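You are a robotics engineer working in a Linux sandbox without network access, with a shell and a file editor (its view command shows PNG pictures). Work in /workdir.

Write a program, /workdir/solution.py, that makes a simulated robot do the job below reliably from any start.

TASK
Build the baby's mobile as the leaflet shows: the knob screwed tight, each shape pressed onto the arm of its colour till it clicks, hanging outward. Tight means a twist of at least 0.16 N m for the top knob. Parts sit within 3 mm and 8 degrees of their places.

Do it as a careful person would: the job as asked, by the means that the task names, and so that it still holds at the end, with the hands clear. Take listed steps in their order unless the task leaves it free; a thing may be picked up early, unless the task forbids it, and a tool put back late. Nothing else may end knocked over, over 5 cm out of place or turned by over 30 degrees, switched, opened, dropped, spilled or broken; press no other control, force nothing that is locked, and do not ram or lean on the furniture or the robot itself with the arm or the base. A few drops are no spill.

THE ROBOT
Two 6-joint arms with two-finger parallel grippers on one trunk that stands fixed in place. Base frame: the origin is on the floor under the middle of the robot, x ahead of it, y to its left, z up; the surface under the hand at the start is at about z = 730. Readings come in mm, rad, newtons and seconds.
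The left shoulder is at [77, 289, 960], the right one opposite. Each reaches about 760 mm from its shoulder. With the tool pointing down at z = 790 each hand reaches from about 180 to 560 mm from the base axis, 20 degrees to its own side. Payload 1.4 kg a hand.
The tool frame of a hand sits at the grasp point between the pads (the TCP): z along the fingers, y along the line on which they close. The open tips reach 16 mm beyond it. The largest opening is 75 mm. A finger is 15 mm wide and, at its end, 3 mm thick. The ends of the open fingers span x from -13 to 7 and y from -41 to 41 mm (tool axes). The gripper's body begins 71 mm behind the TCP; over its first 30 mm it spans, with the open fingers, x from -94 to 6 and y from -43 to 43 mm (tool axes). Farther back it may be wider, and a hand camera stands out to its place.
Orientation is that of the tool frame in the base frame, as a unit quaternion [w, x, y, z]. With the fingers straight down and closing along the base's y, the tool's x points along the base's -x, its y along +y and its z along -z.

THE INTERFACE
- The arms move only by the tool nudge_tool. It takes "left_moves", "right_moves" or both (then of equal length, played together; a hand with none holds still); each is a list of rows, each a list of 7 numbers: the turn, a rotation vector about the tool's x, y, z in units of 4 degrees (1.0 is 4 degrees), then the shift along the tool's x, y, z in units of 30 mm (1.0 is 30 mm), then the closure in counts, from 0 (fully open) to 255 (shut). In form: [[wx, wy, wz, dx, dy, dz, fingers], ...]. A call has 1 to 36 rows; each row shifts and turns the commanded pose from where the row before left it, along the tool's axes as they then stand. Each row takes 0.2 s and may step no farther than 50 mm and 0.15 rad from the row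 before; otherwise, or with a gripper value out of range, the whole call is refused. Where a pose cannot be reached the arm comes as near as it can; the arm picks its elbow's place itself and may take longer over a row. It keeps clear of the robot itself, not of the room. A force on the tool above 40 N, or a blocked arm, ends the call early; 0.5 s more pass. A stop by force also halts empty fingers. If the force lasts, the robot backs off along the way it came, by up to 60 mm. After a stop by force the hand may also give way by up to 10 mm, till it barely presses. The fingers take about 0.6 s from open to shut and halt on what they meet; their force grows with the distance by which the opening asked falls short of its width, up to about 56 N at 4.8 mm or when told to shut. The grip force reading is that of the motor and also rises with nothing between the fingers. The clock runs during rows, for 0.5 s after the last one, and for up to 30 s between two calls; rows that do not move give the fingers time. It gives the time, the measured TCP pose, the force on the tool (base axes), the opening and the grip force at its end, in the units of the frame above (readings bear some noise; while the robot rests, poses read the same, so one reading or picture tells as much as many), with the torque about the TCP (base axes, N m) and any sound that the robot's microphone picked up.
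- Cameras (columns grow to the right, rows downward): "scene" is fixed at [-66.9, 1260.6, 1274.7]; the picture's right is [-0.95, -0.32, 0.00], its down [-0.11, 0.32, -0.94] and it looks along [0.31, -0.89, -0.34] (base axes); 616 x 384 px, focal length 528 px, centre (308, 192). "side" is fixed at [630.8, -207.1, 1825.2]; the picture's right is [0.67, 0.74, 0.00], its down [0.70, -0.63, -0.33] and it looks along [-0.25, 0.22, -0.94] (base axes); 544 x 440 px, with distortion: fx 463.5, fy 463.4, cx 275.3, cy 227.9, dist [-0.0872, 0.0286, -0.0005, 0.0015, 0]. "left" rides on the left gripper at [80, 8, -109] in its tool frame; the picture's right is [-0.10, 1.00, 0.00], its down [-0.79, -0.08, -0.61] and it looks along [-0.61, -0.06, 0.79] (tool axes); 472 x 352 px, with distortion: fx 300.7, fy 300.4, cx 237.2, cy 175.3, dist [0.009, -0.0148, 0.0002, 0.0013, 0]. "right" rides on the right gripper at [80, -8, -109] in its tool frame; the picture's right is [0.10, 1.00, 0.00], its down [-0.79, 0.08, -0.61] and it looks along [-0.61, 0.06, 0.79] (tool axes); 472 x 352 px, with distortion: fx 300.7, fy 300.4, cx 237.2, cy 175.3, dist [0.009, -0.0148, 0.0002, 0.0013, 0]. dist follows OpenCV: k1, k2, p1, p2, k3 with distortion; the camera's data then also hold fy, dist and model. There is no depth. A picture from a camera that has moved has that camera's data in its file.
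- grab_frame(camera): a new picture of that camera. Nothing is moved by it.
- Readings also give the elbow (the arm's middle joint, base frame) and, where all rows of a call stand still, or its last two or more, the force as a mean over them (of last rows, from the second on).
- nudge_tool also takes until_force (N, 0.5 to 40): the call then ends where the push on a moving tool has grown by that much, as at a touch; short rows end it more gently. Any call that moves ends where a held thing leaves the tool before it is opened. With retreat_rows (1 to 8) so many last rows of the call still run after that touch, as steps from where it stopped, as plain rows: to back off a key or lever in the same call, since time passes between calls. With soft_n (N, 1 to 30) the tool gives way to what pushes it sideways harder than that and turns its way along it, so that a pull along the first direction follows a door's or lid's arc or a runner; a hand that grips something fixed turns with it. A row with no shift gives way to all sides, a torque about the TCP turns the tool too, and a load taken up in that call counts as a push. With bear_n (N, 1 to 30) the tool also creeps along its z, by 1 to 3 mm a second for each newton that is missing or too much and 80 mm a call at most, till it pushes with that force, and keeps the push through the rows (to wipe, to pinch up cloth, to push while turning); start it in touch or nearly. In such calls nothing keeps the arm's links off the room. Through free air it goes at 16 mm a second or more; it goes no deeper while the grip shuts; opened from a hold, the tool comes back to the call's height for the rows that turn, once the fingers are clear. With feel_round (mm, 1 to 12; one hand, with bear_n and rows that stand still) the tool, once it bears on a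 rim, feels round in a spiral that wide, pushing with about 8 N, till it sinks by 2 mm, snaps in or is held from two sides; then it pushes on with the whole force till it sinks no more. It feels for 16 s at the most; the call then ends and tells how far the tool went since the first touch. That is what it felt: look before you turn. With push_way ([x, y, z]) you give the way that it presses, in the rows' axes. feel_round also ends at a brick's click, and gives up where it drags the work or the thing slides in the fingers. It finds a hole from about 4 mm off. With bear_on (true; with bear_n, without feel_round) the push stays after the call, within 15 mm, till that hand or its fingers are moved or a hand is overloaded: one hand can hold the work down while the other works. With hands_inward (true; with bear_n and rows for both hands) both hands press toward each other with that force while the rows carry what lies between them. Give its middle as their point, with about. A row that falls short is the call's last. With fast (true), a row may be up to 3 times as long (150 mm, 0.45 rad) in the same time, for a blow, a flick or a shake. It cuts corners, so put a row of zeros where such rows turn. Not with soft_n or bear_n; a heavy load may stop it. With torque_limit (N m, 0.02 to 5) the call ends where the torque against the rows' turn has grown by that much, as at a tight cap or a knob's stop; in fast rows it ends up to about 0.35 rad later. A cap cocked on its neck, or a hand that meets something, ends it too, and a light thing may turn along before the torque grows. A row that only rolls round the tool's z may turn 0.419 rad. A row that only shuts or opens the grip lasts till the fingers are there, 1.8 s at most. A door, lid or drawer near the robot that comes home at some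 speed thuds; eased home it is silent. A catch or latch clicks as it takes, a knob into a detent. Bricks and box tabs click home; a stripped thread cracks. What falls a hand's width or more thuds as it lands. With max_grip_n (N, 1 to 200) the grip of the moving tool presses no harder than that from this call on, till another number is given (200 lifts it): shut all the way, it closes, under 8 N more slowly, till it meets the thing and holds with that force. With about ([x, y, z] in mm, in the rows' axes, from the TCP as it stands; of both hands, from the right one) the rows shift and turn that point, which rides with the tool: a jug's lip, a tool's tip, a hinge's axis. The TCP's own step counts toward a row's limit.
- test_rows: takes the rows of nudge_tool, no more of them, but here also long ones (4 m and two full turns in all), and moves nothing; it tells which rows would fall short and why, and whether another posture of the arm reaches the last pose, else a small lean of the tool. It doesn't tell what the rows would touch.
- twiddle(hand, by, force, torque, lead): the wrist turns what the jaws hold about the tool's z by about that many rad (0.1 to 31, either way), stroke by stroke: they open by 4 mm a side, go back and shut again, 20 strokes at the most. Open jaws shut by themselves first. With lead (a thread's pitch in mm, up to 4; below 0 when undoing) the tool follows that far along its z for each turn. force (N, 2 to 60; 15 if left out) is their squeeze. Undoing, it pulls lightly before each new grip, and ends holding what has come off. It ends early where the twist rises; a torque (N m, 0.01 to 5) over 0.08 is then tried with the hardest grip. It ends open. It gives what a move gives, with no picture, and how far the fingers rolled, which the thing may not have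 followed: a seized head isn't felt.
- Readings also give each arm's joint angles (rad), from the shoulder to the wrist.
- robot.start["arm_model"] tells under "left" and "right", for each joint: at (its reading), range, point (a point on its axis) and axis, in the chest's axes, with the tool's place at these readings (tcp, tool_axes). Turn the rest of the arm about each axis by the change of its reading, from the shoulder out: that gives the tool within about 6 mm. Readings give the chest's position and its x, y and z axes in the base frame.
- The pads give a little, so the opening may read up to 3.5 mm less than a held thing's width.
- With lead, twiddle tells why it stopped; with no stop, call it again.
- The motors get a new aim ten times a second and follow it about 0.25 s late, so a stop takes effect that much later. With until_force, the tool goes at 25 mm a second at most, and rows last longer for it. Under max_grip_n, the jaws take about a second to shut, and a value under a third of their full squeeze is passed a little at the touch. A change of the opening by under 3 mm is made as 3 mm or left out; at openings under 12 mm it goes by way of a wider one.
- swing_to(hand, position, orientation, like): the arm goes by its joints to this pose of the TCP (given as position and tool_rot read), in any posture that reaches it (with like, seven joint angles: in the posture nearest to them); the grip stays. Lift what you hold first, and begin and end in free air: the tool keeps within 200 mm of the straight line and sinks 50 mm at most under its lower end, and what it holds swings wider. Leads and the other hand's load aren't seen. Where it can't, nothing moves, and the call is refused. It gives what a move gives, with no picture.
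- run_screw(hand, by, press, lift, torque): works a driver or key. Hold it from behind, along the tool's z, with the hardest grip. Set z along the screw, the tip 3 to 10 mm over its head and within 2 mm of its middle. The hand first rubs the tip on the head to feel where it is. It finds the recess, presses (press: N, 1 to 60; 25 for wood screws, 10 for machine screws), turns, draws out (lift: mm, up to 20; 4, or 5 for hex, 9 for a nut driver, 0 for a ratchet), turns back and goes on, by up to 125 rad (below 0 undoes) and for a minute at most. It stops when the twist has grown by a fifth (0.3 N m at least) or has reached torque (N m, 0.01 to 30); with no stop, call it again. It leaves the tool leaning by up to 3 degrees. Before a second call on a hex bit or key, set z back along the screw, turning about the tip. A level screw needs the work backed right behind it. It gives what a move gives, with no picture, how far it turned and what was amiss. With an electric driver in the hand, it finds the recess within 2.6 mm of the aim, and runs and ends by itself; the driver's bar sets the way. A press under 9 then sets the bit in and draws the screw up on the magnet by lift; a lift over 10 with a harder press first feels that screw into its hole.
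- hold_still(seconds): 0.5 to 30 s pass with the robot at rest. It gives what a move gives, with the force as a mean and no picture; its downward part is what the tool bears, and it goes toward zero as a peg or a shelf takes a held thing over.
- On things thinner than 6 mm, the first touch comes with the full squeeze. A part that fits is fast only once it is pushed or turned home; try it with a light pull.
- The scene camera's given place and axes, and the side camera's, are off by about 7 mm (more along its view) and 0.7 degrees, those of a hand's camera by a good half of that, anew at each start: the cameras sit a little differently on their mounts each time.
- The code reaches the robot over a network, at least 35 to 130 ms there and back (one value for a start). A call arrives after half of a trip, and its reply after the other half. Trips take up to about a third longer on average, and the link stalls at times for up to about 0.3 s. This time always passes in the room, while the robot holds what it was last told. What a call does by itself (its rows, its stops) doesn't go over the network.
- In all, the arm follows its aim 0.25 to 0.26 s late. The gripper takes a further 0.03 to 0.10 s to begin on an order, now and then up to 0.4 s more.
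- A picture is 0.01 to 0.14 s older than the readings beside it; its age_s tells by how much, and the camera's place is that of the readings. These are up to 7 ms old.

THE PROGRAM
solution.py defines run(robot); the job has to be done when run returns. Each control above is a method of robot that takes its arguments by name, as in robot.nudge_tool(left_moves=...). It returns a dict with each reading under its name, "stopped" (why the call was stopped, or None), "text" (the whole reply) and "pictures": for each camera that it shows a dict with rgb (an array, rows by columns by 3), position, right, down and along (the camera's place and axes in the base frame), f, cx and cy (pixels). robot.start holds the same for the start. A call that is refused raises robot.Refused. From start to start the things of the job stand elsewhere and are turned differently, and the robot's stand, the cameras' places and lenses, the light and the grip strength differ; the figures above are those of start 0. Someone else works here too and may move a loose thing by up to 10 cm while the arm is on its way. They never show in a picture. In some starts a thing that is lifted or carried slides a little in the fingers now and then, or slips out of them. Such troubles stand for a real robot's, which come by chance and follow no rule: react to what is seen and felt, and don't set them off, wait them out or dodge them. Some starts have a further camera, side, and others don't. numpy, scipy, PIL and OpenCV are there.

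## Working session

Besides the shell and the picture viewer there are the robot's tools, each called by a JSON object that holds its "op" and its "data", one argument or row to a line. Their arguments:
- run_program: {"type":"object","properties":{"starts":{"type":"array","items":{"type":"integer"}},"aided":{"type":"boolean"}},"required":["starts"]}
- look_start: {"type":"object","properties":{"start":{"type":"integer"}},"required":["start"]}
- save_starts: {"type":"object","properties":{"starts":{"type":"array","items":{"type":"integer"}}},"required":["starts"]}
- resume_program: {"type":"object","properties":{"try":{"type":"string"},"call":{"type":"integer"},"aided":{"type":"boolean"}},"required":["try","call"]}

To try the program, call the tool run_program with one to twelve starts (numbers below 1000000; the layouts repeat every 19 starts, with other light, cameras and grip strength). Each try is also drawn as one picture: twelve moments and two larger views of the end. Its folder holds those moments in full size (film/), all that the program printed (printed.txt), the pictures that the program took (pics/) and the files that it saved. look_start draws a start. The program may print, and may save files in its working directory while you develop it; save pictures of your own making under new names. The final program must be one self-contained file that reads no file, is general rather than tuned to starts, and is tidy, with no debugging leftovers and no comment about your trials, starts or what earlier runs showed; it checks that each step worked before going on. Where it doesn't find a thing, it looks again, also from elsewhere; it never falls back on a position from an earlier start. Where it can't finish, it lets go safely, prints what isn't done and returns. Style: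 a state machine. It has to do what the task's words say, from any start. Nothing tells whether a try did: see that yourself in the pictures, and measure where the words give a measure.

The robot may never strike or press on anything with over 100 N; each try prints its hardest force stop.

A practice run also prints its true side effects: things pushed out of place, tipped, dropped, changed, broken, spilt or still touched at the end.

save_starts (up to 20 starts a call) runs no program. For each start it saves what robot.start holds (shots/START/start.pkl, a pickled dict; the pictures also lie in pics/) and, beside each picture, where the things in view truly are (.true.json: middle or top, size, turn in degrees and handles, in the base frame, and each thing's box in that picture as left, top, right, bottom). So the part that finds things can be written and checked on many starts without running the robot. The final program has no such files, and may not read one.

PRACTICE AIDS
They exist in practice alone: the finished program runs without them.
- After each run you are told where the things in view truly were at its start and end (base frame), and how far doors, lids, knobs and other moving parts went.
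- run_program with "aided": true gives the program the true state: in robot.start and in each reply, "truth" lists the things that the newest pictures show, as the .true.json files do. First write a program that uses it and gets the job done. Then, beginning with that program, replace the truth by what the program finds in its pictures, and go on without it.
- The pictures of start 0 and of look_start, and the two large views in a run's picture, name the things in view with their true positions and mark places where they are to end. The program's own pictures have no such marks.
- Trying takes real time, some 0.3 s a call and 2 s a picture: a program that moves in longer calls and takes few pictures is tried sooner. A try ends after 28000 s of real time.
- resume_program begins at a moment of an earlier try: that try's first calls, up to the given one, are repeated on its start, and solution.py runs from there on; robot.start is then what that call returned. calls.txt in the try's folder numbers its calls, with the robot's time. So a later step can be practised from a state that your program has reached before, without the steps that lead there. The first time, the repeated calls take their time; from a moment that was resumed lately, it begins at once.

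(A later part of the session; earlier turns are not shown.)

```bash
cd /workdir; cat src/c_mesh.py src/d_est.py
```

```text
# ---------------------------------------------------------------------------------------------------------------------
# Meshes: a solid is a pair (vertices, triangles)


def ring(count, z, radius=None, flats=None):
    """Points round the z axis: on a circle, or on a hexagon with a flat toward +x."""
    angle = np.arange(count) * 2 * np.pi / count + np.pi / 6
    if flats is None:
        radius = radius / np.sqrt(np.cos(np.pi / count))
    else:
        radius = flats / 2 / np.cos((angle + np.pi / 6) % (np.pi / 3) - np.pi / 6)
    return np.stack([radius * np.cos(angle), radius * np.sin(angle), np.full(count, float(z))], 1)


def triangulate(points):
    """Ear clipping of a counter-clockwise polygon."""
    def area(a, b, c):
        return (b[0] - a[0]) * (c[1] - a[1]) - (b[1] - a[1]) * (c[0] - a[0])

    points, left, out = np.asarray(points).tolist(), list(range(len(points))), []
    while len(left) > 2:
        for k in range(len(left)):
            ear = left[k - 2], left[k - 1], left[k]
            a, b, c = (points[i] for i in ear)
            inside = (min(area(a, b, p), area(b, c, p), area(c, a, p)) > -1e-9
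                      for p in (points[i] for i in left if i not in ear))
            if area(a, b, c) > 1e-9 and not any(inside):
                break
        out.append(ear)
        del left[k - 1]
    return out


def loft(*rings, hollow=False):
    """A solid through rings of equal length. A hollow one joins the last ring to the first; else both are capped."""
    n, m = len(rings[0]), len(rings)
    faces = []
    for k in range(m if hollow else m - 1):
        for i in range(n):
            a, b, c, d = k * n + i, k * n + (i + 1) % n, (k + 1) % m * n + (i + 1) % n, (k + 1) % m * n + i
            faces += [(a, b, c), (a, c, d)]
    if not hollow:
        faces += [(c, b, a) for a, b, c in triangulate(rings[0][:, :2])]
        faces += [tuple((m - 1) * n + i for i in ear) for ear in triangulate(rings[-1][:, :2])]
    return np.concatenate(rings), np.array(faces)


def prism(outline, z0, z1):
    outline = np.array(outline, float)
    if cv2.contourArea(outline.astype(np.float32), True) < 0:
        outline = outline[::-1]
    return loft(*(np.column_stack([outline, np.full(len(outline), z)]) for z in (z0, z1)))


def box(x0, x1, y0, y1, z0, z1):
    return prism([(x0, y0), (x1, y0), (x1, y1), (x0, y1)], z0, z1)


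def cylinder(radius, z0, z1, count=12):
    return loft(ring(count, z0, radius), ring(count, z1, radius))


def put(pose, solid):
    return carried(pose, solid[0]), solid[1]


class Model:
    """A mesh of (solid, colour) pieces, with samples along its edges and a cloud of points on its surface.

    Beyond round_from, the model's facets stand for a body of revolution, and so tell nothing of its yaw. The slide is
    the twist, and its range, under which most of the outline stays as it is.
    """

    def __init__(self, pieces, spacing=2.5, round_from=np.inf, yaw_period=360, slide=None):
        offsets = np.cumsum([0] + [len(solid[0]) for solid, _ in pieces])
        self.verts = np.concatenate([solid[0] for solid, _ in pieces])
        self.faces = np.concatenate([solid[1] + offset for (solid, _), offset in zip(pieces, offsets)])
        self.colours = np.concatenate([[COLOURS.index(colour)] * len(solid[1]) for solid, colour in pieces])
        self.main_colour = COLOURS.index(pieces[0][1])
        self.yaw_period, self.slide = yaw_period, slide
        corners = self.verts[self.faces]
        normals = np.cross(corners[:, 1] - corners[:, 0], corners[:, 2] - corners[:, 0])
        areas = norm(normals, axis=1) / 2
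        self.normals = normals / np.maximum(2 * areas[:, None], 1e-9)
        volumes = np.sum(normals * corners[:, 0], 1)
        self.mass_centre = volumes @ corners.sum(1) / (4 * volumes.sum())
        self.middle = (self.verts.min(0) + self.verts.max(0)) / 2
        self.radius = norm(self.verts - self.middle, axis=1).max()
        self.sample_edges(spacing)
        self.round = norm(self.points[:, :2], axis=1) >= round_from
        random = np.random.default_rng(0)
        count = int(min(areas.sum() / 12, 1200))
        self.cloud_faces = random.choice(len(areas), count, p=areas / areas.sum())
        self.cloud = np.einsum("nk,nki->ni", random.dirichlet(np.ones(3), count), corners[self.cloud_faces])
        self.shell = np.concatenate([self.cloud, self.points[self.sharp], self.verts])

    def sample_edges(self, spacing):
        owner = {(face[i - 1], face[i]): k for k, face in enumerate(self.faces.tolist()) for i in range(3)}
        edges = np.array([(i, j, k, owner[j, i]) for (i, j), k in owner.items() if i < j])
        flatness = np.sum(self.normals[edges[:, 2]] * self.normals[edges[:, 3]], 1)
        edges, flatness = edges[flatness < 0.9999], flatness[flatness < 0.9999]
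        along = self.verts[edges[:, 1]] - self.verts[edges[:, 0]]
        length = norm(along, axis=1)
        count = np.maximum(1, np.round(length / spacing)).astype(int)
        index = np.repeat(np.arange(len(edges)), count)
        part = np.concatenate([(np.arange(n) + 0.5) / n for n in count])
        self.points = self.verts[edges[index, 0]] + along[index] * part[:, None]
        self.steps = (along / count[:, None])[index]
        self.sides = edges[index, 2:]
        self.sharp = flatness[index] < 0.8

    @lru_cache(maxsize=None)
    def rests(self):
        """The poses in which the model lies steadily on the plane z = 0."""
        hull, found = ConvexHull(self.verts), []
        heights = -(hull.equations[:, :3] @ self.mass_centre + hull.equations[:, 3])
        for k in np.argsort(heights):
            down = hull.equations[k, :3]
            pose = shift(z=-hull.equations[k, 3]) @ swing(down, -UP)
            points, centre = carried(pose, self.verts), carried(pose, self.mass_centre)
            footprint = cv2.convexHull(points[points[:, 2] < 0.3, :2].astype(np.float32))
            alike = (abs(down[2] + other[2, 2]) < 0.1 if self.yaw_period < 360 else down @ other[2, :3] < -0.98
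                     for other in found)
            if cv2.pointPolygonTest(footprint, centre[:2].tolist(), True) > 0.05 * heights[k] and not any(alike):
                found.append(pose)
        return found


def first_hit(rays, verts, faces):
    """For rays (x / z, y / z) and a mesh in a camera's frame, the depth at which each ray meets it, or infinity."""
    a, b, c = verts[faces].transpose(1, 0, 2)
    sides = np.stack([np.cross(b, c), np.cross(c, a), np.cross(a, b)])
    volume = np.sum(a * sides[0], 1)
    front = (volume < -1e-9) & (np.maximum(np.maximum(a[:, 2], b[:, 2]), c[:, 2]) > 0)
    if not front.any():
        return np.full(len(rays), np.inf)
    weights = np.column_stack([rays, np.ones(len(rays))]) @ (sides[:, front] / volume[front, None]).transpose(0, 2, 1)
    return 1 / np.maximum(np.where(weights.min(0) >= 0, weights.sum(0), 0).max(1), 1e-12)


# ---------------------------------------------------------------------------------------------------------------------
# The things

COLOURS = ["dark", "green", "wood", "white", "pink", "red", "orange", "yellow", "teal", "blue", "purple", "steel"]
TABLE_Z, BOARD_Z = 730.0, 739.0
BOARD_HALF = np.array([460.0, 170.0])
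POSTS = [(x, y) for x in (215, 300, 385) for y in (-35, 95)]
POST_HEIGHT, LEAFLET_LEAN = 85.0, spin(LEFT, 27)
FOOT_RADIUS, BOSS_RADIUS, BOSS_TOP, SOCKET_DEPTH = 62.0, 22.2, 42.0, 30.0
MAST_SHOULDER, SPIGOT_TOP, STUD_TOP = 160.0, 196.0, 210.0
DISC_HEIGHT, ARM_HEIGHT, BAR_TOP, PIN_RADIUS, PIN_TOP = 8.0, 10.0, 9.5, 105.0, 19.2
KNOB_HEIGHT, CAP_RADIUS, CAP_HEIGHT, PLATE_X = 25.0, 9.0, 12.5, 19.0
# The arms from the lowest to the highest, each with its colours toward +x and -x, and its yaw in degrees.
ARMS = {"yellow/blue arm": ("yellow", "blue", 180), "pink/teal arm": ("pink", "teal", 240),
        "orange/purple arm": ("orange", "purple", 300)}
SHAPES = {"cloud": "blue", "fish": "teal", "moon": "purple", "star": "yellow", "heart": "pink", "sun": "orange"}
PARTS = ["foot", "mast", "disc", *ARMS, "knob", *SHAPES]


def arc(radius, start, end, count, centre=(0, -53.9)):
    angle = np.linspace(start, end, count) * DEGREE
    return np.column_stack([radius * np.cos(angle), radius * np.sin(angle)]) + centre


def plate_outline(shape):
    """The outline of a shape's plate in y and z, with the origin in the mouth of its cap."""
    if shape in ("star", "sun"):
        points, outer, inner = (5, 27.6, 13.8) if shape == "star" else (10, 26.7, 20.0)
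        return arc(np.tile([outer, inner], points), 90, 450 - 180 / points, 2 * points)
    if shape == "heart":
        t = np.arange(28) * 2 * np.pi / 28
        rise = 13 * np.cos(t) - 5 * np.cos(2 * t) - 2 * np.cos(3 * t) - np.cos(4 * t)
        return np.column_stack([26.2 * np.sin(t) ** 3, 1.61 * rise - 49.8])
    if shape == "moon":
        return np.concatenate([arc(25.8, 55.3, 304.7, 17, (-0.2, -53.9)), arc(21.2, 252, 108, 9, (14.4, -53.9))])
    if shape == "cloud":
        half = np.array([(3.5, -31.8), (7.5, -33.1), (12.8, -38.5), (17.6, -40.7), (22.4, -44.4), (27.1, -50.0),
                         (27.9, -57.0), (24.1, -62.8), (16.3, -64.6)])
        return np.concatenate([half, half[::-1] * (-1, 1)])
    return [(27.7, -49.2), (21.1, -39.9), (10.8, -34.9), (-3.0, -34.1), (-15.2, -46.0), (-27.7, -37.4), (-27.7, -60.1),
            (-15.1, -52.1), (-2.6, -62.5), (10.9, -63.1), (21.3, -57.5)]


def build_models():
    foot = [ring(48, z, radius) for z, radius in ((1.6, 62), (23, 62), (25.6, 59.5), (25.8, 22), (41, 22), (42, 21))]
    socket = [ring(48, z, flats=flats) for z, flats in ((42, 23.5), (39.6, 20.7), (1.6, 20.7))]
    mast = [ring(6, z, flats=flats) for z, flats in ((0, 20.1), (160, 20.1), (160, 14.1), (196, 14.1))]
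    disc = [ring(36, 0, 26), ring(36, 8, 26), ring(36, 8, flats=14.4), ring(36, 0, flats=14.4)]
    hub = [ring(6, z, flats=flats) for z, flats in ((0, 32.4), (10, 32.4), (10, 14.4), (0, 14.4))]
    knob = [ring(24, z, radius) for z, radius in ((0, 11.1), (4.8, 14.5), (19, 14.5), (25, 10.1))]
    posts = [(put(shift(x, y), solid), "wood") for x, y in POSTS
             for solid in (cylinder(9, 0, POST_HEIGHT), cylinder(2.4, POST_HEIGHT, 96, 6))]
    models = {
        "board": Model([(box(-456, 456, -166, 166, -0.1, 0), "green")] + posts, 8),
        "leaflet": Model([(put(LEAFLET_LEAN, box(0, 2, -210, 210, 0, 297)), "white")], 10),
        "foot": Model([(loft(*foot, *socket, hollow=True), "white"), (cylinder(59.5, 0, 1.6, 24), "dark")], 6, 15, 60,
                      (0, 0, 0, 0, 0, 0.52)),
        "mast": Model([(loft(*mast), "wood"), (cylinder(2.5, 196, STUD_TOP), "steel")], 3, np.inf, 60, (0, 0, 30, 0, 0, 0)),
        "disc": Model([(loft(*disc, hollow=True), "white")], 3.5, 15, 60, (0, 0, 0, 0, 0, 0.52)),
        "knob": Model([(loft(*knob), "red")], 3, 0, 15)}
    for name, (ahead, behind, _) in ARMS.items():
        bars = [(box(16.2, 115, -8.9, 8.9, 0.5, 9.5), ahead), (box(-115, -16.2, -8.9, 8.9, 0.5, 9.5), behind)]
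        pins = [(put(shift(x), cylinder(2.7, 9.5, PIN_TOP)), "wood") for x in (PIN_RADIUS, -PIN_RADIUS)]
        models[name] = Model(bars + [(loft(*hub, hollow=True), "wood")] + pins, 3, slide=(20, 0, 0, 0, 0, 0))
    upright = frame(turn=[[0, 0, 1], [1, 0, 0], [0, 1, 0]])
    for name, colour in SHAPES.items():
        solids = [cylinder(CAP_RADIUS, 0, CAP_HEIGHT, 18), box(7, 22.7, -3.9, 3.9, 5.6, 11.9),
                  box(15.8, 22.2, -2.8, 2.8, -45.6, 6), put(upright, prism(plate_outline(name), 15.3, 22.8))]
        models[name] = Model([(solid, colour) for solid in solids], 2)
    return models


MODELS = build_models()
# Sections through a finger from its root to its tip: z, the x of its back and front, the y of its inside and outside.
FINGER = [(-57.8, -95.8, 7.8, 2.0, 23.5), (-50, -66.8, 6.3, 2.4, 22.7), (-19.6, -36.6, 6.5, 1.1, 10.2),
          (-12.7, -29.2, 6.2, 0.7, 7.5), (2.2, -16.4, 6.2, 0.0, 4.6), (14.2, -5.0, 5.8, 0.0, 2.8)]
FINGER_REACH = 16.0


def finger_sections(opening, sign):
    sections = [np.array([(back, inner, z), (front, inner, z), (front, outer, z), (back, outer, z)])
                for z, back, front, inner, outer in FINGER]
    return [((section + (0, opening / 2, 0)) * (1, sign, 1))[::sign] for section in sections]


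@lru_cache(maxsize=None)
def gripper_model(opening):
    """What a camera sees of a gripper whose fingers are this far apart."""
    fingers = [loft(*finger_sections(opening, sign)) for sign in (1, -1)]
    body = [box(-95, 10, -50, 50, -90, -64), put(shift(-44), cylinder(30, -200, -90, 8))]
    return Model([(solid, "dark") for solid in fingers + body], 3)


# ---------------------------------------------------------------------------------------------------------------------
# What is known: a Kalman filter over the things' poses and the arms' errors

BASE_ERROR = np.diag(np.array([14, 4, 6, 0.3 * DEGREE, 0.5 * DEGREE, 0.3 * DEGREE]) ** 2)
JOINT_ERROR = np.diag((np.array([0.7, 0.9, 1.2, 2.3, 2.3, 2.3]) * DEGREE) ** 2)
SLACK = spread(0.7, 0.7, 0.14, 0.14)
PLAY = spread(0.2, 0.2, 0.05, 0.05)


class World:
    """Each entry of the state has six numbers: a twist on a pose, or an amount for each joint of an arm.

    A thing's pose is kept relative to its parent: None for the room, a side for a hand, or another thing. An arm's
    true pose follows from its readings by the errors of its base, its joints' offsets, their sag under weight and a
    slack that stands for all the rest and is forgotten as the arm moves on.
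    """

    def __init__(self):
        errors = [(side, error) for side in SIDES for error in ("base", "offset", "sag", "slack", "camera")]
        self.slot = {key: slice(6 * k, 6 * k + 6) for k, key in enumerate(errors + list(MODELS))}
        self.cov = np.zeros((6 * len(self.slot),) * 2)
        self.value, self.parent, self.joints, self.opening = {}, {}, {}, {}
        self.clutter, self.best_view, self.balance = [], {}, dict.fromkeys(SIDES, np.ones(3, np.float32))
        self.hints = {name: [] for name in PARTS}  # where a part that isn't known may be
        self.sure = set()  # the parts that have had a close look since they were last moved
        for side in SIDES:
            self.reset((side, "base"), frame((0, 0, -2.5), LEFT * -0.7 * DEGREE), BASE_ERROR)
            self.reset((side, "offset"), np.zeros(6), JOINT_ERROR)
            self.reset((side, "sag"), np.array([0, 0.03, 0.06, 0.5, 1.1, 0]) * DEGREE,
                       np.diag((np.array([0, 0.04, 0.1, 0.4, 0.5, 0]) * DEGREE) ** 2))
            self.reset((side, "slack"), np.eye(4), SLACK)
            self.reset((side, "camera"), camera_mount(side), spread(2.6, 5, 0.3, 0.3))
            self.parent[side, "camera"] = side

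    def __contains__(self, name):
        return name in self.parent

    def things(self):
        return [name for name in MODELS if name in self]

    def children(self, parent):
        return [name for name in self.things() if self.parent[name] == parent]

    def loose(self, name):
        """Whether a part is known to lie or hang about by itself."""
        return name in PARTS and name in self and self.parent[name] is None and not self.children(name)

    def built_in(self, name):
        return name in self and self.parent[name] in MODELS

    def middle(self, name):
        return carried(self.pose(name), MODELS[name].middle)

    def root(self, name):
        """The thing that this one is built on, or itself."""
        return self.root(self.parent[name]) if self.parent[name] in MODELS else name

    def reset(self, key, value, cov):
        slot = self.slot[key]
        self.value[key] = value
        self.cov[slot], self.cov[:, slot] = 0, 0
        self.cov[slot, slot] = cov

    def add(self, name, parent, pose, cov):
        self.parent[name], self.best_view[name], self.hints[name] = parent, 0, []
        self.sure.discard(name)
        self.reset(name, pose, cov)

    def forget(self, name):
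        for child in self.children(name):
            self.forget(child)
        if name in self:
            self.hints[name] = [np.append(self.pose(name)[:2, 3], BOARD_Z)] * 3
            self.sure.discard(name)
            del self.parent[name]

    def loosen(self, key, cov):
        self.cov[self.slot[key], self.slot[key]] += cov

    def distrust(self, side):
        self.loosen((side, "base"), 0.2 * BASE_ERROR)
        self.loosen((side, "offset"), 0.2 * JOINT_ERROR)

    def read(self, side, joints, opening):
        """Takes in an arm's new readings."""
        travel = norm(joints - self.joints.get(side, joints))
        self.joints[side], self.opening[side] = joints, opening
        if travel > 0.002:
            key, kept = (side, "slack"), np.exp(-travel / 0.7)
            self.value[key] = untwist(kept * twist(self.value[key]))
            self.cov[self.slot[key]] *= kept
            self.cov[:, self.slot[key]] *= kept
            self.loosen(key, (1 - kept ** 2) * SLACK + min(1.0, travel / 0.03) * PLAY)

    def base(self, side):
        return frame(SHOULDERS[side]) @ self.value[side, "base"] @ frame(-SHOULDERS[side])

    def bend(self, side, joints):
        return self.value[side, "offset"] + self.value[side, "sag"] * weight_torques(side, joints)

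    def joints_for(self, side, pose):
        """The readings at which the tool truly has this pose."""
        true = arm_joints(side, inverse(self.base(side)) @ pose @ inverse(self.value[side, "slack"]))
        return true - self.bend(side, true - self.value[side, "offset"])

    def rough_joints(self, side, poses):
        """As joints_for, for an array of poses and to within a degree."""
        return arm_joints(side, inverse(self.base(side)) @ poses) - self.bend(side, self.joints[side])

    def chain(self, side, joints):
        """Where the joints and the tool truly are at these readings."""
        base = self.base(side)
        points, axes, tool = arm_chain(side, joints + self.bend(side, joints))
        return carried(base, points), axes @ base[:3, :3].T, base @ tool @ self.value[side, "slack"]

    def pose(self, key):
        if key is None:
            return np.eye(4)
        if key in SIDES:
            return self.chain(key, self.joints[key])[2]
        return self.pose(self.parent[key]) @ self.value[key]

    def relative(self, viewer, key):
        return inverse(self.pose(viewer)) @ self.pose(key)

    def slope(self, key):
        """How the pose of a thing, a tool or a camera changes with the state, as a twist in its own frame."""
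        slope = np.zeros((6, len(self.cov)))
        if key in SIDES:
            points, axes, tool = self.chain(key, self.joints[key])
            by_joint = adjoint(inverse(tool)) @ np.hstack([np.cross(points, axes), axes]).T
            slope[:, self.slot[key, "base"]] = adjoint(inverse(tool) @ self.base(key) @ frame(SHOULDERS[key]))
            slope[:, self.slot[key, "offset"]] = by_joint
            slope[:, self.slot[key, "sag"]] = by_joint * weight_torques(key, self.joints[key])
            slope[:, self.slot[key, "slack"]] = np.eye(6)
        elif key is not None:
            slope = adjoint(inverse(self.value[key])) @ self.slope(self.parent[key])
            slope[:, self.slot[key]] = np.eye(6)
        return slope

    def relative_slope(self, viewer, key):
        return self.slope(key) - adjoint(self.relative(key, viewer)) @ self.slope(viewer)

    def doubt(self, viewer, key):
        """The covariance of one pose as seen from another."""
        slope = self.relative_slope(viewer, key)
        return slope @ self.cov @ slope.T

    def attach(self, name, parent, cov):
        """From now on the thing moves with another parent; cov tells how far it may have shifted in the change."""
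        slope, pose, slot = self.relative_slope(parent, name), self.relative(parent, name), self.slot[name]
        self.cov[slot] = slope @ self.cov
        self.cov[:, slot] = self.cov @ slope.T
        self.parent[name], self.value[name] = parent, pose
        self.sure.discard(name)
        self.loosen(name, cov)

    def observe(self, viewer, key, pose, information, gradient=np.zeros(6)):
        """Takes in a measurement of one pose as seen from another: the Hessian and gradient of its cost near pose."""
        before, change = dict(self.value), np.zeros(len(self.cov))
        for _ in range(3):
            slope = self.relative_slope(viewer, key)
            reach = self.cov @ slope.T
            gain = reach @ np.linalg.inv(np.eye(6) + information @ slope @ reach)
            change = -gain @ (gradient + information @ (between(pose, self.relative(viewer, key)) - slope @ change))
            for entry, value in before.items():
                step = change[self.slot[entry]]
                self.value[entry] = value + step if value.ndim == 1 else value @ untwist(step)
        self.cov -= gain @ information @ reach.T
        self.cov = (self.cov + self.cov.T) / 2

    def rest(self, name):
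        """Takes in that a thing stands level on the ground."""
        pose = self.pose(name)
        level = turned(pose, swing(pose[:3, 2], UP))
        level[2, 3] = self.ground(pose[:3, 3])
        self.observe(None, name, level, np.linalg.inv(spread(1000, 0.3, 0.15, 1000)))

    def ground(self, points):
        """The height of the board or the table under each point."""
        if "board" not in self:
            return np.full(points.shape[:-1], BOARD_Z)
        on_board = (np.abs(carried(inverse(self.value["board"]), points)[..., :2]) < BOARD_HALF).all(-1)
        return np.where(on_board, BOARD_Z, TABLE_Z)
```

```bash
cd /workdir; cat src/h_look.py; sed -n 1,270p src/i_job.py
```

```text
# ---------------------------------------------------------------------------------------------------------------------
# Looking round

# Where the left hand's camera stands and what it looks at; the right hand's views are the mirror image.
OVERVIEW = (250, 300, 1130), (470, 300)
VIEWS = [((300, 200, 1080), (450, 30)), ((390, 230, 1040), (620, 150)), ((380, 380, 1050), (570, 470)),
         ((300, 390, 1060), (330, 430)), ((300, 250, 1060), (320, 210))]


def view_joints(world, side, eye, target):
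    """The readings at which a hand's camera stands at the eye and has the target in the middle of its view."""
    eye, target = (np.array(point) * (1, SIDES[side], 1) for point in (eye, (*target, BOARD_Z)))
    along = unit(target - eye)
    right = unit(np.cross(UP, target - SHOULDERS[side]))
    right = unit(right - along * (right @ along))
    camera = frame(eye, np.stack([right, np.cross(along, right), along], 1)) @ spin(AHEAD, -10)
    return np.clip(world.joints_for(side, camera @ inverse(world.value[side, "camera"])), LOWEST + 0.05, HIGHEST - 0.05)


def find_board(world, sights):
    """Puts the board over the felt that the pictures show, with its posts at the end where they fit best."""
    points = np.concatenate([sight.felt() for sight in sights])
    if len(points) < 500:
        return False
    corners = cv2.boxPoints(cv2.minAreaRect(points[:, :2].astype(np.float32))).astype(float)
    length = max(corners[1] - corners[0], corners[2] - corners[1], key=norm)
    best = 0, None
    for way in (length, -length):
        pose = frame((*corners.mean(0), BOARD_Z), UP * np.arctan2(way[1], way[0]))
        world.add("board", None, pose, spread(30, 0.01, 0.01, 3))
        matches = [sight.compare("board") for sight in sights]
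        best = max(best, (sum(match.support * match.length for match in matches if convincing(match)), pose),
                   key=lambda entry: entry[0])
    world.forget("board")
    if best[1] is not None:
        world.add("board", None, best[1], spread(30, 0.01, 0.01, 3))
    return "board" in world


def find_leaflet(world, sights):
    """Puts the leaflet where the pictures are white on it and not white round it."""
    def sheet(ys, zs):
        return carried(LEAFLET_LEAN, np.array([(0, y, z) for y in ys for z in zs], float))

    inside = sheet((-203, -190, -100, 0, 100, 190, 203), (6, 30, 90, 160))
    outside = np.concatenate([sheet((-230, -217, 217, 230), (6, 30, 90, 160)), sheet(range(-200, 201, 100), (-8, -20))])
    best, scatter = np.array([680.0, 0, 0]), np.array([70, 150, 8 * DEGREE])
    for _ in range(6):
        tries = best + scatter * RANDOM.standard_normal((700, 3))
        poses = np.array([frame((x, y, TABLE_Z), UP * yaw) for x, y, yaw in tries])
        on, off = (points @ poses[:, :3, :3].transpose(0, 2, 1) + poses[:, None, :3, 3] for points in (inside, outside))
        score = sum(sight.whiteness(on).sum(1) - (sight.whiteness(off) > 0).sum(1) for sight in sights)
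        best, scatter = tries[np.argsort(score)[-4:]].mean(0), scatter / 2
    if score.max() > 25:
        world.add("leaflet", None, frame((*best[:2], TABLE_Z), UP * best[2]), spread(3, 0.5, 0.5, 1))
# ---------------------------------------------------------------------------------------------------------------------
# The job

PATIENCE = 9  # how many setbacks are borne for one part
THREAD_PITCH = 1.25
SEARCH_SPOTS = [np.array([x, y, BOARD_Z]) for x in (250.0, 400.0, 550.0, 690.0) for y in range(-600, 601, 150)]


class State(Enum):
    SURVEY = auto()
    CHOOSE = auto()
    LOCATE = auto()
    PICK = auto()
    CARRY = auto()
    LAY = auto()
    SLIDE_ON = auto()
    START_THREAD = auto()
    CLICK_ON = auto()
    RELEASE = auto()
    TURN = auto()
    INSPECT = auto()
    RECOVER = auto()
    FINISH = auto()


class Job:
    """The state machine. Each state is a method of the same name that gives the next one."""

    def __init__(self, robot):
        self.cell = Cell(robot)
        self.world, self.hands = self.cell.world, self.cell.hands
        self.state, self.part, self.plan, self.hand = State.SURVEY, None, None, self.hands["left"]
        self.site, self.turn_left = None, 0.0
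        self.tight = self.upright = self.inspected = False
        self.setbacks, self.shunned = Counter(), {name: [] for name in PARTS}

    def step(self):
        try:
            self.state = getattr(self, self.state.name.lower())()
        except (Setback, self.cell.robot.Refused) as trouble:
            print(f"{self.state.name.lower()} ({self.part}): {trouble}")
            self.setbacks[self.part] += 1
            self.state = State.RECOVER

    # -- Taking stock

    def survey(self):
        """Calibrates the cameras, and looks over the whole table."""
        world, hands = self.world, self.hands.values()
        for hand in hands:
            hand.travel(view_joints(world, hand.side, *OVERVIEW))
        for hand in hands:
            hand.open(22)
            sight = hand.sight()
            sight.calibrate_mount()
            sight.calibrate_colours()
            hand.open()
        sights = [hand.sight() for hand in hands]
        for sight in sights:
            sight.calibrate_mount()
        if not find_board(world, sights):
            raise Setback("no board in sight")
        for sight in sights:
            sight.study()
            sight.note_clutter()
        for hand in hands:
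            for view in VIEWS:
                hand.travel(view_joints(world, hand.side, *view))
                sights.append(hand.look())
                sights[-1].note_clutter()
            hand.travel(PARKED)
        find_leaflet(world, sights)
        return State.CHOOSE

    def choose(self):
        """Finds the next step from what the world holds."""
        world = self.world
        if self.holding():
            return State.CARRY
        if max(self.setbacks.values(), default=0) > PATIENCE:
            return State.FINISH
        if "board" not in world:
            return State.SURVEY
        for self.part in PARTS:
            if self.part not in world or (world.loose(self.part) and self.part not in world.sure):
                return State.LOCATE
        if self.site is None:
            self.site = choose_site(world)
        if world.loose("foot") and norm(world.pose("foot")[:3, 3] - self.site) > 20:
            return self.choose_for_site()
        for self.part in ("mast", "disc", *ARMS, "knob"):
            if not world.built_in(self.part):
                return self.take_up(self.planner().plan(self.goals(), world.pose("foot")[:3, 3]))
        shapes = [name for name in SHAPES if not world.built_in(name)]
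        if not self.tight or not (shapes or self.upright):
            self.turn_left = 20
            return State.TURN
        if shapes:
            self.part = shapes[0]
            self.turn_left, name, plan = plan_shapes(world, shapes, self.shunned) or (0, shapes[0], None)
            self.part = "knob" if self.turn_left else name
            return State.TURN if self.turn_left else self.take_up(plan)
        return State.FINISH if self.inspected else State.INSPECT

    def choose_for_site(self):
        """Clears the foot's site, then brings the foot there."""
        world = self.world
        for self.part in PARTS[1:]:
            if crowding(world, self.part, self.site) > 0:
                later = goals_of(moved_foot(world, frame(self.site)), "mast") if self.part == "mast" else []
                rests = resting_places(world, self.part, self.site, MODELS[self.part].rests())
                plan = self.planner().detour(rests, later) or self.planner().detour(rests, [])
                if plan or off_things(world, [self.part], self.site) < FOOT_RADIUS + 8:
                    return self.take_up(plan)
        self.part = "foot"
        return self.take_up(self.planner().plan(self.goals(), self.site))

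    def planner(self, held_by=None):
        return Planner(self.world, self.part, held_by, self.shunned[self.part])

    def goals(self):
        if self.part == "foot":
            return [Place(frame(self.site) @ spin(UP, yaw)) for yaw in range(0, 360, 30)]
        return goals_of(self.world, self.part)

    def take_up(self, plan):
        self.plan = plan
        if plan is None:
            raise Setback("no grasp in reach")
        self.hand = self.hands[plan.side]
        return State.PICK

    def holding(self):
        return bool(self.world.children(self.hand.side))

    def view(self, spot, distances):
        """Looks down on a spot with the nearer hand, or else with the other. None if neither can."""
        for hand in sorted(self.hands.values(), key=lambda hand: norm(spot - SHOULDERS[hand.side])):
            hand.open()
            if norm((spot - hand.other.pose[:3, 3])[:2]) < 260:
                hand.other.travel(PARKED, polite=True)
            lean = np.append(RANDOM.normal(0, 0.2, 2), 1)
            joints = hand.vantage(spot + 12 * UP, distances, lean, 55, through=[self.part])
            if joints is not None:
                hand.travel(joints, polite=True)
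                sight = hand.look()
                sight.review()
                return sight
        return None

    def locate(self):
        """Takes close looks at the part till it is sure how it lies. If it isn't there, searches the whole table."""
        world, name = self.world, self.part
        distances = (270, 380) if name in ARMS or name in ("mast", "foot") else (200, 340)
        tried, spots = [], list(SEARCH_SPOTS)
        usual = world.hints[name][0] if world.hints[name] else world.pose("board")[:3, 3]
        while name not in world.sure:
            if name in world:
                sights = [self.view(world.middle(name), distances) for _ in range(3) if name in world and name not in world.sure]
                if name in world and any(name in sight.matches for sight in sights if sight):
                    world.sure.add(name)
                elif name in world:
                    world.forget(name)
                continue
            hints = [hint for hint in world.hints[name] if sum(norm(hint - spot) < 60 for spot in tried) < 2]
            if hints and len(tried) < 8 + 2 * (len(SEARCH_SPOTS) - len(spots)):
                spot = max(hints, key=lambda hint: sum(norm(hint - other) < 45 for other in hints)
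                           + min(0, off_edge(world, hint)) / 40)
            elif spots:
                spot = spots.pop(np.argmin([norm(spot - usual) for spot in spots]))
            else:
                self.setbacks[name] += PATIENCE // 2
                raise Setback("not found")
            tried.append(spot)
            self.view(spot, distances)
        return State.CHOOSE

    # -- Picking, carrying and laying down

    def pick(self):
        world, name, plan, hand = self.world, self.part, self.plan, self.hand
        planned, point = world.pose(name), carried(inverse(plan.grasp), plan.point)
        hand.open(plan.width + 2 * FINGER_PLAY)
        hand.travel(hand.reach(planned @ plan.grasp @ shift(z=-BACK_OFF)))
        seen = name in hand.look().matches
        if name not in world or norm(world.middle(name) - carried(planned, MODELS[name].middle)) > 9:
            world.sure.discard(name)
            raise Setback("it has been moved")
        self.shunned[name].append(plan)
        hand.line(self.grasp_pose() @ shift(z=-20))
        if not (name in hand.look().matches or seen) or name not in world:
            raise Setback("it doesn't show where the hand expects it")
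        hand.settle(self.grasp_pose() @ shift(z=-20), point, 1.0, 1.5, 3)
        tool = self.grasp_pose()
        hand.line(shift(z=1) @ tool, 8)
        error = hand.settle(tool, point, 0.9, 2.0, 3)
        log('at grasp', error, hand.force)
        if norm(error) > 4.5:
            raise Setback("the fingers don't get round it")
        hand.grip()
        world.attach(name, hand.side, spread(1.5, 1.5, 2, 2) if plan.firm else spread(2.5, 2.5, 7, 7))
        log('gripped', hand.opening, plan.width)
        self.check_grip()
        hand.line(shift(z=LIFT) @ hand.pose, 8, free=False)
        hand.learn(1.0)
        self.check_load()
        log('lifted', hand.opening, between(inverse(plan.grasp), world.value[name]) * (1, 1, 1, 57, 57, 57))
        self.shunned[name].pop()
        return State.CARRY

    def grasp_pose(self):
        """The planned grasp on the part as it is now known to lie, turned as planned where the part is round."""
        return self.world.pose(self.part) @ self.plan.grasp

    def grip_fits(self):
        return max(0.5, self.plan.width - (6.5 if self.plan.firm else 12)) < self.hand.opening < self.plan.width + 5

    def check_grip(self):
        if not self.grip_fits():
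            raise Setback(f"the fingers are {self.hand.opening:.0f} mm apart, not {self.plan.width:.0f}")

    def check_load(self):
        self.check_grip()
        if self.part in self.hand.look().missed and self.part in self.hand.look().missed:
            raise Setback("it doesn't show in the hand as it should")

    def carry(self):
        """Plans anew for the part as it sits in the fingers, and takes it over its goal."""
        world, hand, planner = self.world, self.hand, self.planner(self.plan)
        goal, quitting = self.plan.goal, self.setbacks[self.part] > PATIENCE
        goals = [] if quitting else self.goals() if goal.seat or self.part == "foot" else [goal]
        site = world.pose("foot")[:3, 3] if world.children("foot") else self.site
        plan = planner.plan(goals, site)
        if plan is None:
            raise Setback("there is no place for it")
        self.plan = plan
        hand.travel(hand.reach(self.over_goal(plan.goal.rise + 5)))
        self.check_load()
        if plan.goal.seat is None:
            return State.LAY
        return State.CLICK_ON if self.part in SHAPES else State.START_THREAD if self.part == "knob" else State.SLIDE_ON

    def goal_pose(self):
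        seat = self.plan.goal.seat
        return self.world.pose(seat.parent) @ seat.pose if seat else self.plan.goal.pose

    def over_goal(self, height):
        """The tool's pose with which the part is this far over its goal."""
        goal = self.goal_pose()
        way = goal[:3, 2] if self.plan.goal.seat else UP
        return frame(height * way) @ goal @ inverse(self.world.value[self.part])

    def misfit(self):
        return between(self.goal_pose(), self.world.pose(self.part))

    def mouth(self):
        """The held part's origin in the tool frame."""
        return self.world.value[self.part][:3, 3]

    def let_go(self):
        self.hand.open(self.hand.opening + 3 + 2 * FINGER_PLAY)

    def lay(self):
        world, name, hand = self.world, self.part, self.hand
        shell = carried(self.goal_pose(), MODELS[name].cloud)
        if off_things(world, [other for other in world.things() if world.loose(other)], shell).min() < 3:
            self.plan = self.plan._replace(goal=Place(shift(z=-100) @ self.plan.goal.pose))
            raise Setback("its place has been taken")
        hand.line(self.over_goal(6))
        hand.settle(self.over_goal(6), within=2, degrees=1.5, tries=3)
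```

```bash
cd /workdir; sed -n 271,520p src/i_job.py; cat dev/wrap.py; cat mk.py
```

```text
        if name == "foot":
            hand.droop = DROOP
        hand.line(self.over_goal(-0.7), 4, free=False)
        log('down', self.misfit(), hand.force)
        self.let_go()
        world.add(name, None, self.plan.goal.pose, spread(3, 3, 4, 4))
        if name == "foot":
            world.rest(name)
        hand.line(hand.pose @ shift(z=-BACK_OFF))
        hand.look().review()
        return State.CHOOSE

    # -- Putting parts on their seats

    def weakest(self):
        """The level direction in which the part's place over its seat is least sure, and the deviation in it."""
        turn = self.world.pose(self.part)[:2, :3]
        values, vectors = np.linalg.eigh(turn @ self.world.doubt(self.plan.goal.seat.parent, self.part)[:3, :3] @ turn.T)
        return np.append(vectors[:, 1], 0), np.sqrt(values[1])

    def watch(self, point, rise=0.7, distances=(230, 400), **options):
        """Brings the other hand to where it sees a point from the side."""
        other = self.hand.other
        other.open()
        way = unit((SHOULDERS[other.side] - point) * (1, 1, 0)) + rise * UP
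        joints = other.vantage(point, distances, way, 70, **options)
        log('vantage', joints)
        other.travel(PARKED if joints is None else joints, polite=True)

    def align(self, height):
        """Holds the part over its seat, and corrects its place by both cameras."""
        world, hand, seat = self.world, self.hand, self.plan.goal.seat
        hand.line(self.over_goal(height), 6)
        for attempt in range(5):
            error = hand.settle(self.over_goal(height), self.mouth(), 0.6, 0.7, 4)
            world.loosen(self.part, spread(0.15, 0.15, 0.15, 0.15))
            if self.part != "mast":
                world.loosen("mast", 0.2 * WOBBLE)
            self.check_load()
            if attempt and self.weakest()[1] > 0.5:
                self.watch_seat()
            hand.other.look()
            log('align', error, self.misfit() * (1, 1, 1, 57, 57, 57), self.weakest()[1])
            if norm(self.misfit()[:2]) < 0.7 and norm(self.misfit()[3:]) < 1.5 * DEGREE and self.weakest()[1] < 0.5 + 0.1 * attempt:
                return

    def watch_seat(self):
        seat, ends = self.plan.goal.seat, (self.over_goal(0), self.over_goal(0) @ shift(z=-BACK_OFF))
        self.watch(carried(self.goal_pose(), seat.entry * UP), avoid=[self.weakest()[0]], through=(self.part, seat.parent),
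                   others=[self.hand.reach(end) for end in ends])

    def approach_seat(self):
        self.watch_seat()
        self.hand.other.look()
        self.hand.settle(self.over_goal(self.plan.goal.rise - 5), self.mouth(), 0.8, 1.0, 4)

    def ease_down(self, lowest, stride):
        """Pushes the part lightly down toward a height over its seat, till it stalls. Gives the height reached."""
        height, stalls = self.plan.goal.seat.entry + 2, 0
        while height > lowest + 0.8 and stalls < 2:
            ahead = 2 if height > self.plan.goal.seat.entry - 5 else min(stride, height)
            self.hand.push(self.over_goal(height - ahead), -4 * UP, self.mouth())
            self.check_grip()
            reached = self.misfit()[2]
            log('push', self.misfit() * (1, 1, 1, 57, 57, 57), self.hand.force)
            stalls, height = stalls + 1 if reached > height - 1 else 0, reached
        return height

    def slide_on(self):
        """The mast is pushed down to the bottom of its socket; the disc and the arms slide home once they are guided."""
        entry = self.plan.goal.seat.entry
        lowest, stride, enough = (0, 8, 2.5) if self.part == "mast" else (max(0, entry - 12), 3, entry - 5)
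        self.approach_seat()
        for _ in range(4):
            self.align(entry + 3.5)
            if self.ease_down(lowest, stride) < enough:
                return State.RELEASE
        self.shunned[self.part].append(self.plan)
        self.plan = self.plan._replace(firm=False)
        raise Setback("it doesn't go on")

    def start_thread(self):
        """Lowers the knob onto its stud, and gives it a first stroke."""
        world, hand = self.world, self.hand
        self.approach_seat()
        for _ in range(4):
            self.align(self.plan.goal.seat.entry + 3)
            if self.ease_down(0, 2) < 2:
                hand.grip(25)
                hand.sweep(stroke_from(world, hand.side, self.goal_pose(), self.over_goal(0))[:17], -3 * UP)
                return State.RELEASE
        self.shunned["knob"].append(self.plan)
        self.plan = self.plan._replace(firm=False)
        raise Setback("it doesn't go onto its stud")

    def click_on(self):
        """Lowers a shape's cap over its pin, and presses ever harder till it clicks."""
        hand, seat = self.hand, self.plan.goal.seat
        self.upright = self.inspected = False
        self.approach_seat()
        for _ in range(4):
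            self.align(seat.entry + 3.5)
            self.cell.sounds.clear()
            if self.ease_down(3, 2) < 5.5:
                break
        else:
            self.shunned[self.part].append(self.plan)
            self.plan = self.plan._replace(firm=False)
            raise Setback("it doesn't go over its pin")
        way, drift = carried(self.goal_pose(), np.array([(0, 0, 0), (-0.25, 0, -1)])), np.zeros(6)
        for newtons in (6, 8, 10, 12, 14, 17, 20, 24, 28):
            if self.cell.sounds:
                break
            height = self.misfit()[2]
            drift += 0.5 * self.misfit() * (1, 1, 0, 1, 1, 1)
            target = self.goal_pose() @ shift(z=height - 1) @ untwist(-drift) @ inverse(self.world.value[self.part])
            hand.push(target, newtons * (way[1] - way[0]), self.mouth(), 2)
            log('press', newtons, self.misfit() * (1, 1, 1, 57, 57, 57), hand.force)
            self.check_grip()
        self.world.loosen("mast", 4 * WOBBLE)
        if not self.cell.sounds:
            raise Setback("it doesn't click")
        return State.RELEASE

    def release(self):
        """Lets go of a part on its seat, and checks that it sits there."""
        world, name, hand, seat = self.world, self.part, self.hand, self.plan.goal.seat
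        height = self.misfit()[2]
        hand.line(hand.pose if name == "knob" else self.over_goal(max(0, height)), 3, free=False)
        self.let_go()
        world.add(name, seat.parent, seat.pose, spread(0.2, 1 + max(0, height) / 2, 0.7, 2))
        world.loosen("mast", WOBBLE)
        hand.line(hand.pose @ shift(z=-BACK_OFF))
        sights = hand.look(), hand.other.look()
        log('seated', self.misfit() * (1, 1, 1, 57, 57, 57))
        if not any(name in sight.matches for sight in sights):
            self.view(world.middle(name), (200, 340))
        if not world.best_view[name]:
            world.forget(name)
            raise Setback("it doesn't show on its seat")
        return State.CHOOSE

    def turn(self):
        """Turns the knob clockwise till the mobile has turned along as far as is wanted.

        The foot slips on the felt only at a twist well above the one that makes the knob tight, the more so as the hand
        bears down on it. Each stroke also sets the mast upright.
        """
        world = self.world
        side, grasp = plan_stroke(world)
        hand = self.hand = self.hands[side]
        start, spun = world.pose("knob") @ grasp, 0.0
        hand.open(52)
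        hand.travel(hand.reach(start @ shift(z=-BACK_OFF / 2)))
        hand.look()
        stroke = stroke_from(world, side, world.pose("knob"), start)
        self.watch(world.middle("knob") - 20 * UP, 0.6, (320, 430), through=PARTS, others=[hand.reach(tool) for tool in stroke[::6]])
        hand.other.look()
        while True:
            start[:3, 3] = carried(world.pose("knob"), 12 * UP) - 8 * start[:3, 2]
            hand.line(start, 8)
            hand.settle(start, (0, 0, 8), 0.8, 2, 3)
            hand.grip(25)
            log('knob grip', hand.opening)
            if not 24 < hand.opening < 33:
                raise Setback("the knob isn't between the fingers")
            axis = world.pose("foot")
            upright = frame(np.append(axis[:2, 3] - world.pose("knob")[:2, 3], 0)) @ start
            stroke = stroke_from(world, side, axis, upright)[:round(self.turn_left / STROKE_STEP) + 1 if self.tight else None]
            hand.sweep(stroke, -6 * UP)
            log('stroke', len(stroke), hand.force, self.cell.reply[side + '_wrist_torque'])
            hand.line(stroke[-1], 4, free=False)
            hand.open(52)
            spun += STROKE_STEP * (len(stroke) - 1)
            self.follow_stroke(STROKE_STEP * (len(stroke) - 1))
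            if self.turn_left < 6:
                break
            if spun > 360 * 10:
                raise Setback("the knob doesn't get tight")
            hand.sweep([*stroke[::-3], stroke[0]], fast=True)
        hand.line(hand.pose @ shift(z=-BACK_OFF / 2))
        hand.look()
        self.upright = True
        return State.CHOOSE

    def follow_stroke(self, degrees):
        """Sees how far the knob has come down in a stroke, and how far the mobile has turned along."""
        world = self.world
        world.value["knob"] = shift(z=max(STACK_TOP, world.value["knob"][2, 3] - THREAD_PITCH * degrees / 360))
        world.loosen("knob", spread(0, 0.4, 0.2, 0))
        world.loosen("mast", WOBBLE)
        before, sights = yaw_of(world.pose("mast")), [hand.sight() for hand in (self.hand.other, self.hand)]
        if all(sight.find_yaw() is None for sight in sights):
            raise Setback("the mobile's arms don't show")
        for sight in sights:
            sight.study()
        turn = (before - yaw_of(world.pose("mast")) + 30) % 360 - 30
        log('turned', turn, 'knob', world.value['knob'][:3, 3], 'foot', world.pose('foot')[:3, 3], full('knob'), full('foot'))
        if turn > 12 and world.value["knob"][2, 3] < STACK_TOP + 1.5:
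            self.tight = True
        if self.tight:
            self.turn_left -= turn

    # -- Ending

    def inspect(self):
        """Looks at the mobile from both sides: every shape has to hang on its pin."""
        world, seen = self.world, set()
        for name in SHAPES:
            if name not in seen:
                self.part = name
                sights = [self.view(world.middle(name) + 30 * UP, (230, 380)) for _ in range(2)]
                seen.update(*(sight.matches for sight in sights if sight))
            if name not in seen:
                world.forget(name)
                raise Setback("it doesn't hang on its pin any more")
        self.inspected = True
        return State.CHOOSE

    def recover(self):
        """Frees the hand, and gives up the belief in a load that isn't there."""
        world, hand = self.world, self.hand
        if self.setbacks[self.part] > PATIENCE + 5:
            return State.FINISH
        for each in self.hands.values():
            if each.astray:
                each.resync()
        hand.play([], rest=2)
        if self.holding() and not (self.grip_fits() and self.part not in hand.look().missed):
            world.forget(self.part)
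        if not self.holding() and hand.closure == 255:
            self.let_go()
        hand.withdraw()
        if "board" in world:
            hand.look()
        world.sure.discard(self.part)
        return State.CHOOSE

    def finish(self):
        for hand in self.hands.values():
            hand.open()
            hand.travel(PARKED, polite=True)
        undone = [name for name in PARTS[1:] if not self.world.built_in(name)] + ["tightening the knob"] * (not self.tight)
        print("Not done: " + ", ".join(undone) if undone else "The mobile is built.")
        return None


# ======================================================= development wrapper (not part of the final program)
import base64, io, pickle, time, zlib, traceback, enum
np.set_printoptions(precision=2, suppress=True, linewidth=200)
TRUE={'foot':'weighted foot','mast':'mobile mast','disc':'hub disc','knob':'top knob','board':'green project board','leaflet':'baby mobile leaflet'}
TRUE.update({n:n.replace('/',' and ') for n in ARMS});TRUE.update({n:f'{c} hanging {n}' for n,c in SHAPES.items()})
class _P(pickle.Pickler):
    def persistent_id(self,o):
        if isinstance(o,type) and globals().get(o.__name__) is o: return ('cls',o.__name__)
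        if isinstance(o,enum.Enum): return ('enum',type(o).__name__,o.name)
        if isinstance(o,Dev): return ('robot',)
        return None
class _U(pickle.Unpickler):
    def persistent_load(self,p):
        return globals()[p[1]] if p[0]=='cls' else globals()[p[1]][p[2]] if p[0]=='enum' else globals().get('DEV')
def dumps(o):
    f=io.BytesIO();_P(f,4).dump(o);return zlib.compress(f.getvalue(),1)
def loads(b): return _U(io.BytesIO(zlib.decompress(b))).load()
def mstr(m): return 'None' if m is None else 's%.2f f%.2f c%.2f x%.0f L%.0f sh%.2f'%m[3:9]
class Dev:
    def __init__(self,robot,n=0):
        self.r,self.n,self.start,self.Refused=robot,n,robot.start,robot.Refused
        self.lines=[];self.pics=open('pics.pkl','wb');self.calls=[];self.truth={};self.t0=time.time();self.clock=0;self.job=None
    def __getattr__(self,name):
        f=getattr(self.r,name)
        def call(**kw):
            self.n+=1
            try: o=f(**kw)
            except self.Refused as e:
                log('REFUSED',name,e);raise
            self.clock=o.get('clock',self.clock)
            for t in o.get('truth') or []: self.truth[t['name']]=t
            self.calls.append((self.n,name,kw,{k:v for k,v in o.items() if k!='pictures'}))
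            extra=[l for l in o.get('text','').split('\n') if not l.startswith(('left','right','clock','chest','truth','stops so far'))]
            extra+=[f'{k}: {o[k]}' for k in o if k.startswith(('left ','right ')) and 'allow a turn' not in k]
            if name!='grab_frame' and any(extra): log('  ',name,' | '.join(extra)[:400])
            return o
        return call
def log(*a):
    DEV.lines.append(f'[{DEV.n} {DEV.clock:.0f}s] '+' '.join(str(x) for x in a))
def say(*a):
    log(*a);_print(DEV.lines[-1])
_print=print
def errors(w,names=None):
    T=DEV.truth
    if TRUE['board'] not in T or 'board' not in w: return ''
    B=T[TRUE['board']];G=frame((*B['centre'][:2],739),UP*B['yaw']*DEGREE)@inverse(w.pose('board'))
    return '; '.join(f"{n} {(carried(G@w.pose(n),MODELS[n].middle)-T[TRUE[n]]['centre']).round().astype(int)}" for n in names or w.things() if n in w and TRUE[n] in T and n!='board')
_sight_init=Sight.__init__
def _init(self,world,side,shot):
    self.number=DEV.n
    pickle.dump((DEV.n,side,dumps(world),{k:v for k,v in shot.items() if k!='rgb'},cv2.imencode('.png',np.asarray(shot['rgb']))[1],dict(DEV.truth)),DEV.pics);DEV.pics.flush()
    _sight_init(self,world,side,shot)
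_study=Sight.study
def _st(self,*a,**k):
    had=set(self.world.things());t=time.process_time();_study(self,*a,**k);now=set(self.world.things())
    log(f'look#{self.number}',self.side,'%.1fs'%(time.process_time()-t),' '.join(f"{n.split('/')[0]}:{m.support:.2f}/{m.surprise:.0f}" for n,m in self.matches.items()),
        *[f'| MISS {n} {mstr(m)}' for n,m in self.missed.items()],*[f'| FOUND {n}' for n in now-had],*[f'| FORGOT {n}' for n in had-now])
def full(n):
    t=DEV.truth.get(TRUE[n]);return t and (n[:6],[int(x) for x in t['centre']],t['yaw'],t['tilt'])
def run(robot):
    global DEV,print
    print=say
    Sight.__init__=_init;Sight.study=_st
    DEV=Dev(robot,RESUME[0] if RESUME else 0);cks={}
    try:
        if RESUME:
            job=loads(base64.b64decode(RESUME[1]));job.cell.take(robot.start)
        else: job=Job(DEV)
        DEV.job=job
        if 'prelude' in globals(): prelude(job)
        if 'experiment' in globals() and RESUME and not EXP_AT: experiment(job)
        else:
          while job.state is not None:
            if EXP_AT and EXP_AT(job):
                if 'experiment' in globals(): experiment(job)
                break
            log('==',job.state.name,job.part,'real %.0f cpu %.0f'%(time.time()-DEV.t0,time.process_time()),*([] if job.state.name not in ('PICK','LAY') else [job.plan.side,'cost %.1f w %.0f'%(job.plan.cost,job.plan.width),'seat' if job.plan.goal.seat else job.plan.goal.pose[:2,3].round(),'lean %.0f/%.0f'%tuple(np.degrees(np.arccos(-(T@job.plan.grasp)[2,2])) for T in (job.world.pose(job.part),job.plan.goal.pose))]))
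            job.step();cks[DEV.n]=dumps(job);open('log.txt','w').write('\n'.join(DEV.lines)+'\n')
            if sum(job.setbacks.values())>STOP_AFTER: break
        cks[DEV.n]=dumps(job)
        log(errors(job.world))
    except Exception as e:
        say(traceback.format_exc()[-900:])
        try: cks[DEV.n]=dumps(job)
        except Exception: pass
    finally:
        _print('calls',DEV.n,'clock %.0f'%DEV.clock,'real %.0f'%(time.time()-DEV.t0),'cpu %.0f'%time.process_time())
        open('log.txt','w').write('\n'.join(DEV.lines)+'\n');pickle.dump(cks,open('cks.pkl','wb'));pickle.dump(DEV.calls,open('calls.pkl','wb'));DEV.pics.close()
RESUME=None
EXP_AT=None
STOP_AFTER=4
#!/usr/bin/env python3
"""mk.py [-r RUN CALL] [exp.py] : builds a development solution.py"""
import sys,glob,pickle,base64
a=sys.argv[1:];s=''.join(open(f).read().rstrip('\n')+'\n\n\n' for f in sorted(glob.glob('src/[a-z]_*.py')))+open('dev/wrap.py').read()
if a and a[0]=='-r':
    run=glob.glob(f'runs/{a[1]}*')[0];c=pickle.load(open(run+'/cks.pkl','rb'));n=int(a[2]);n=max(k for k in c if k<=n);a=a[3:]
    s+=f'RESUME=({n},{base64.b64encode(c[n])!r})\n';print('resume',run,n)
for f in a: s+=open(f).read()
open('solution.py','w').write(s);compile(s,'solution.py','exec')
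```

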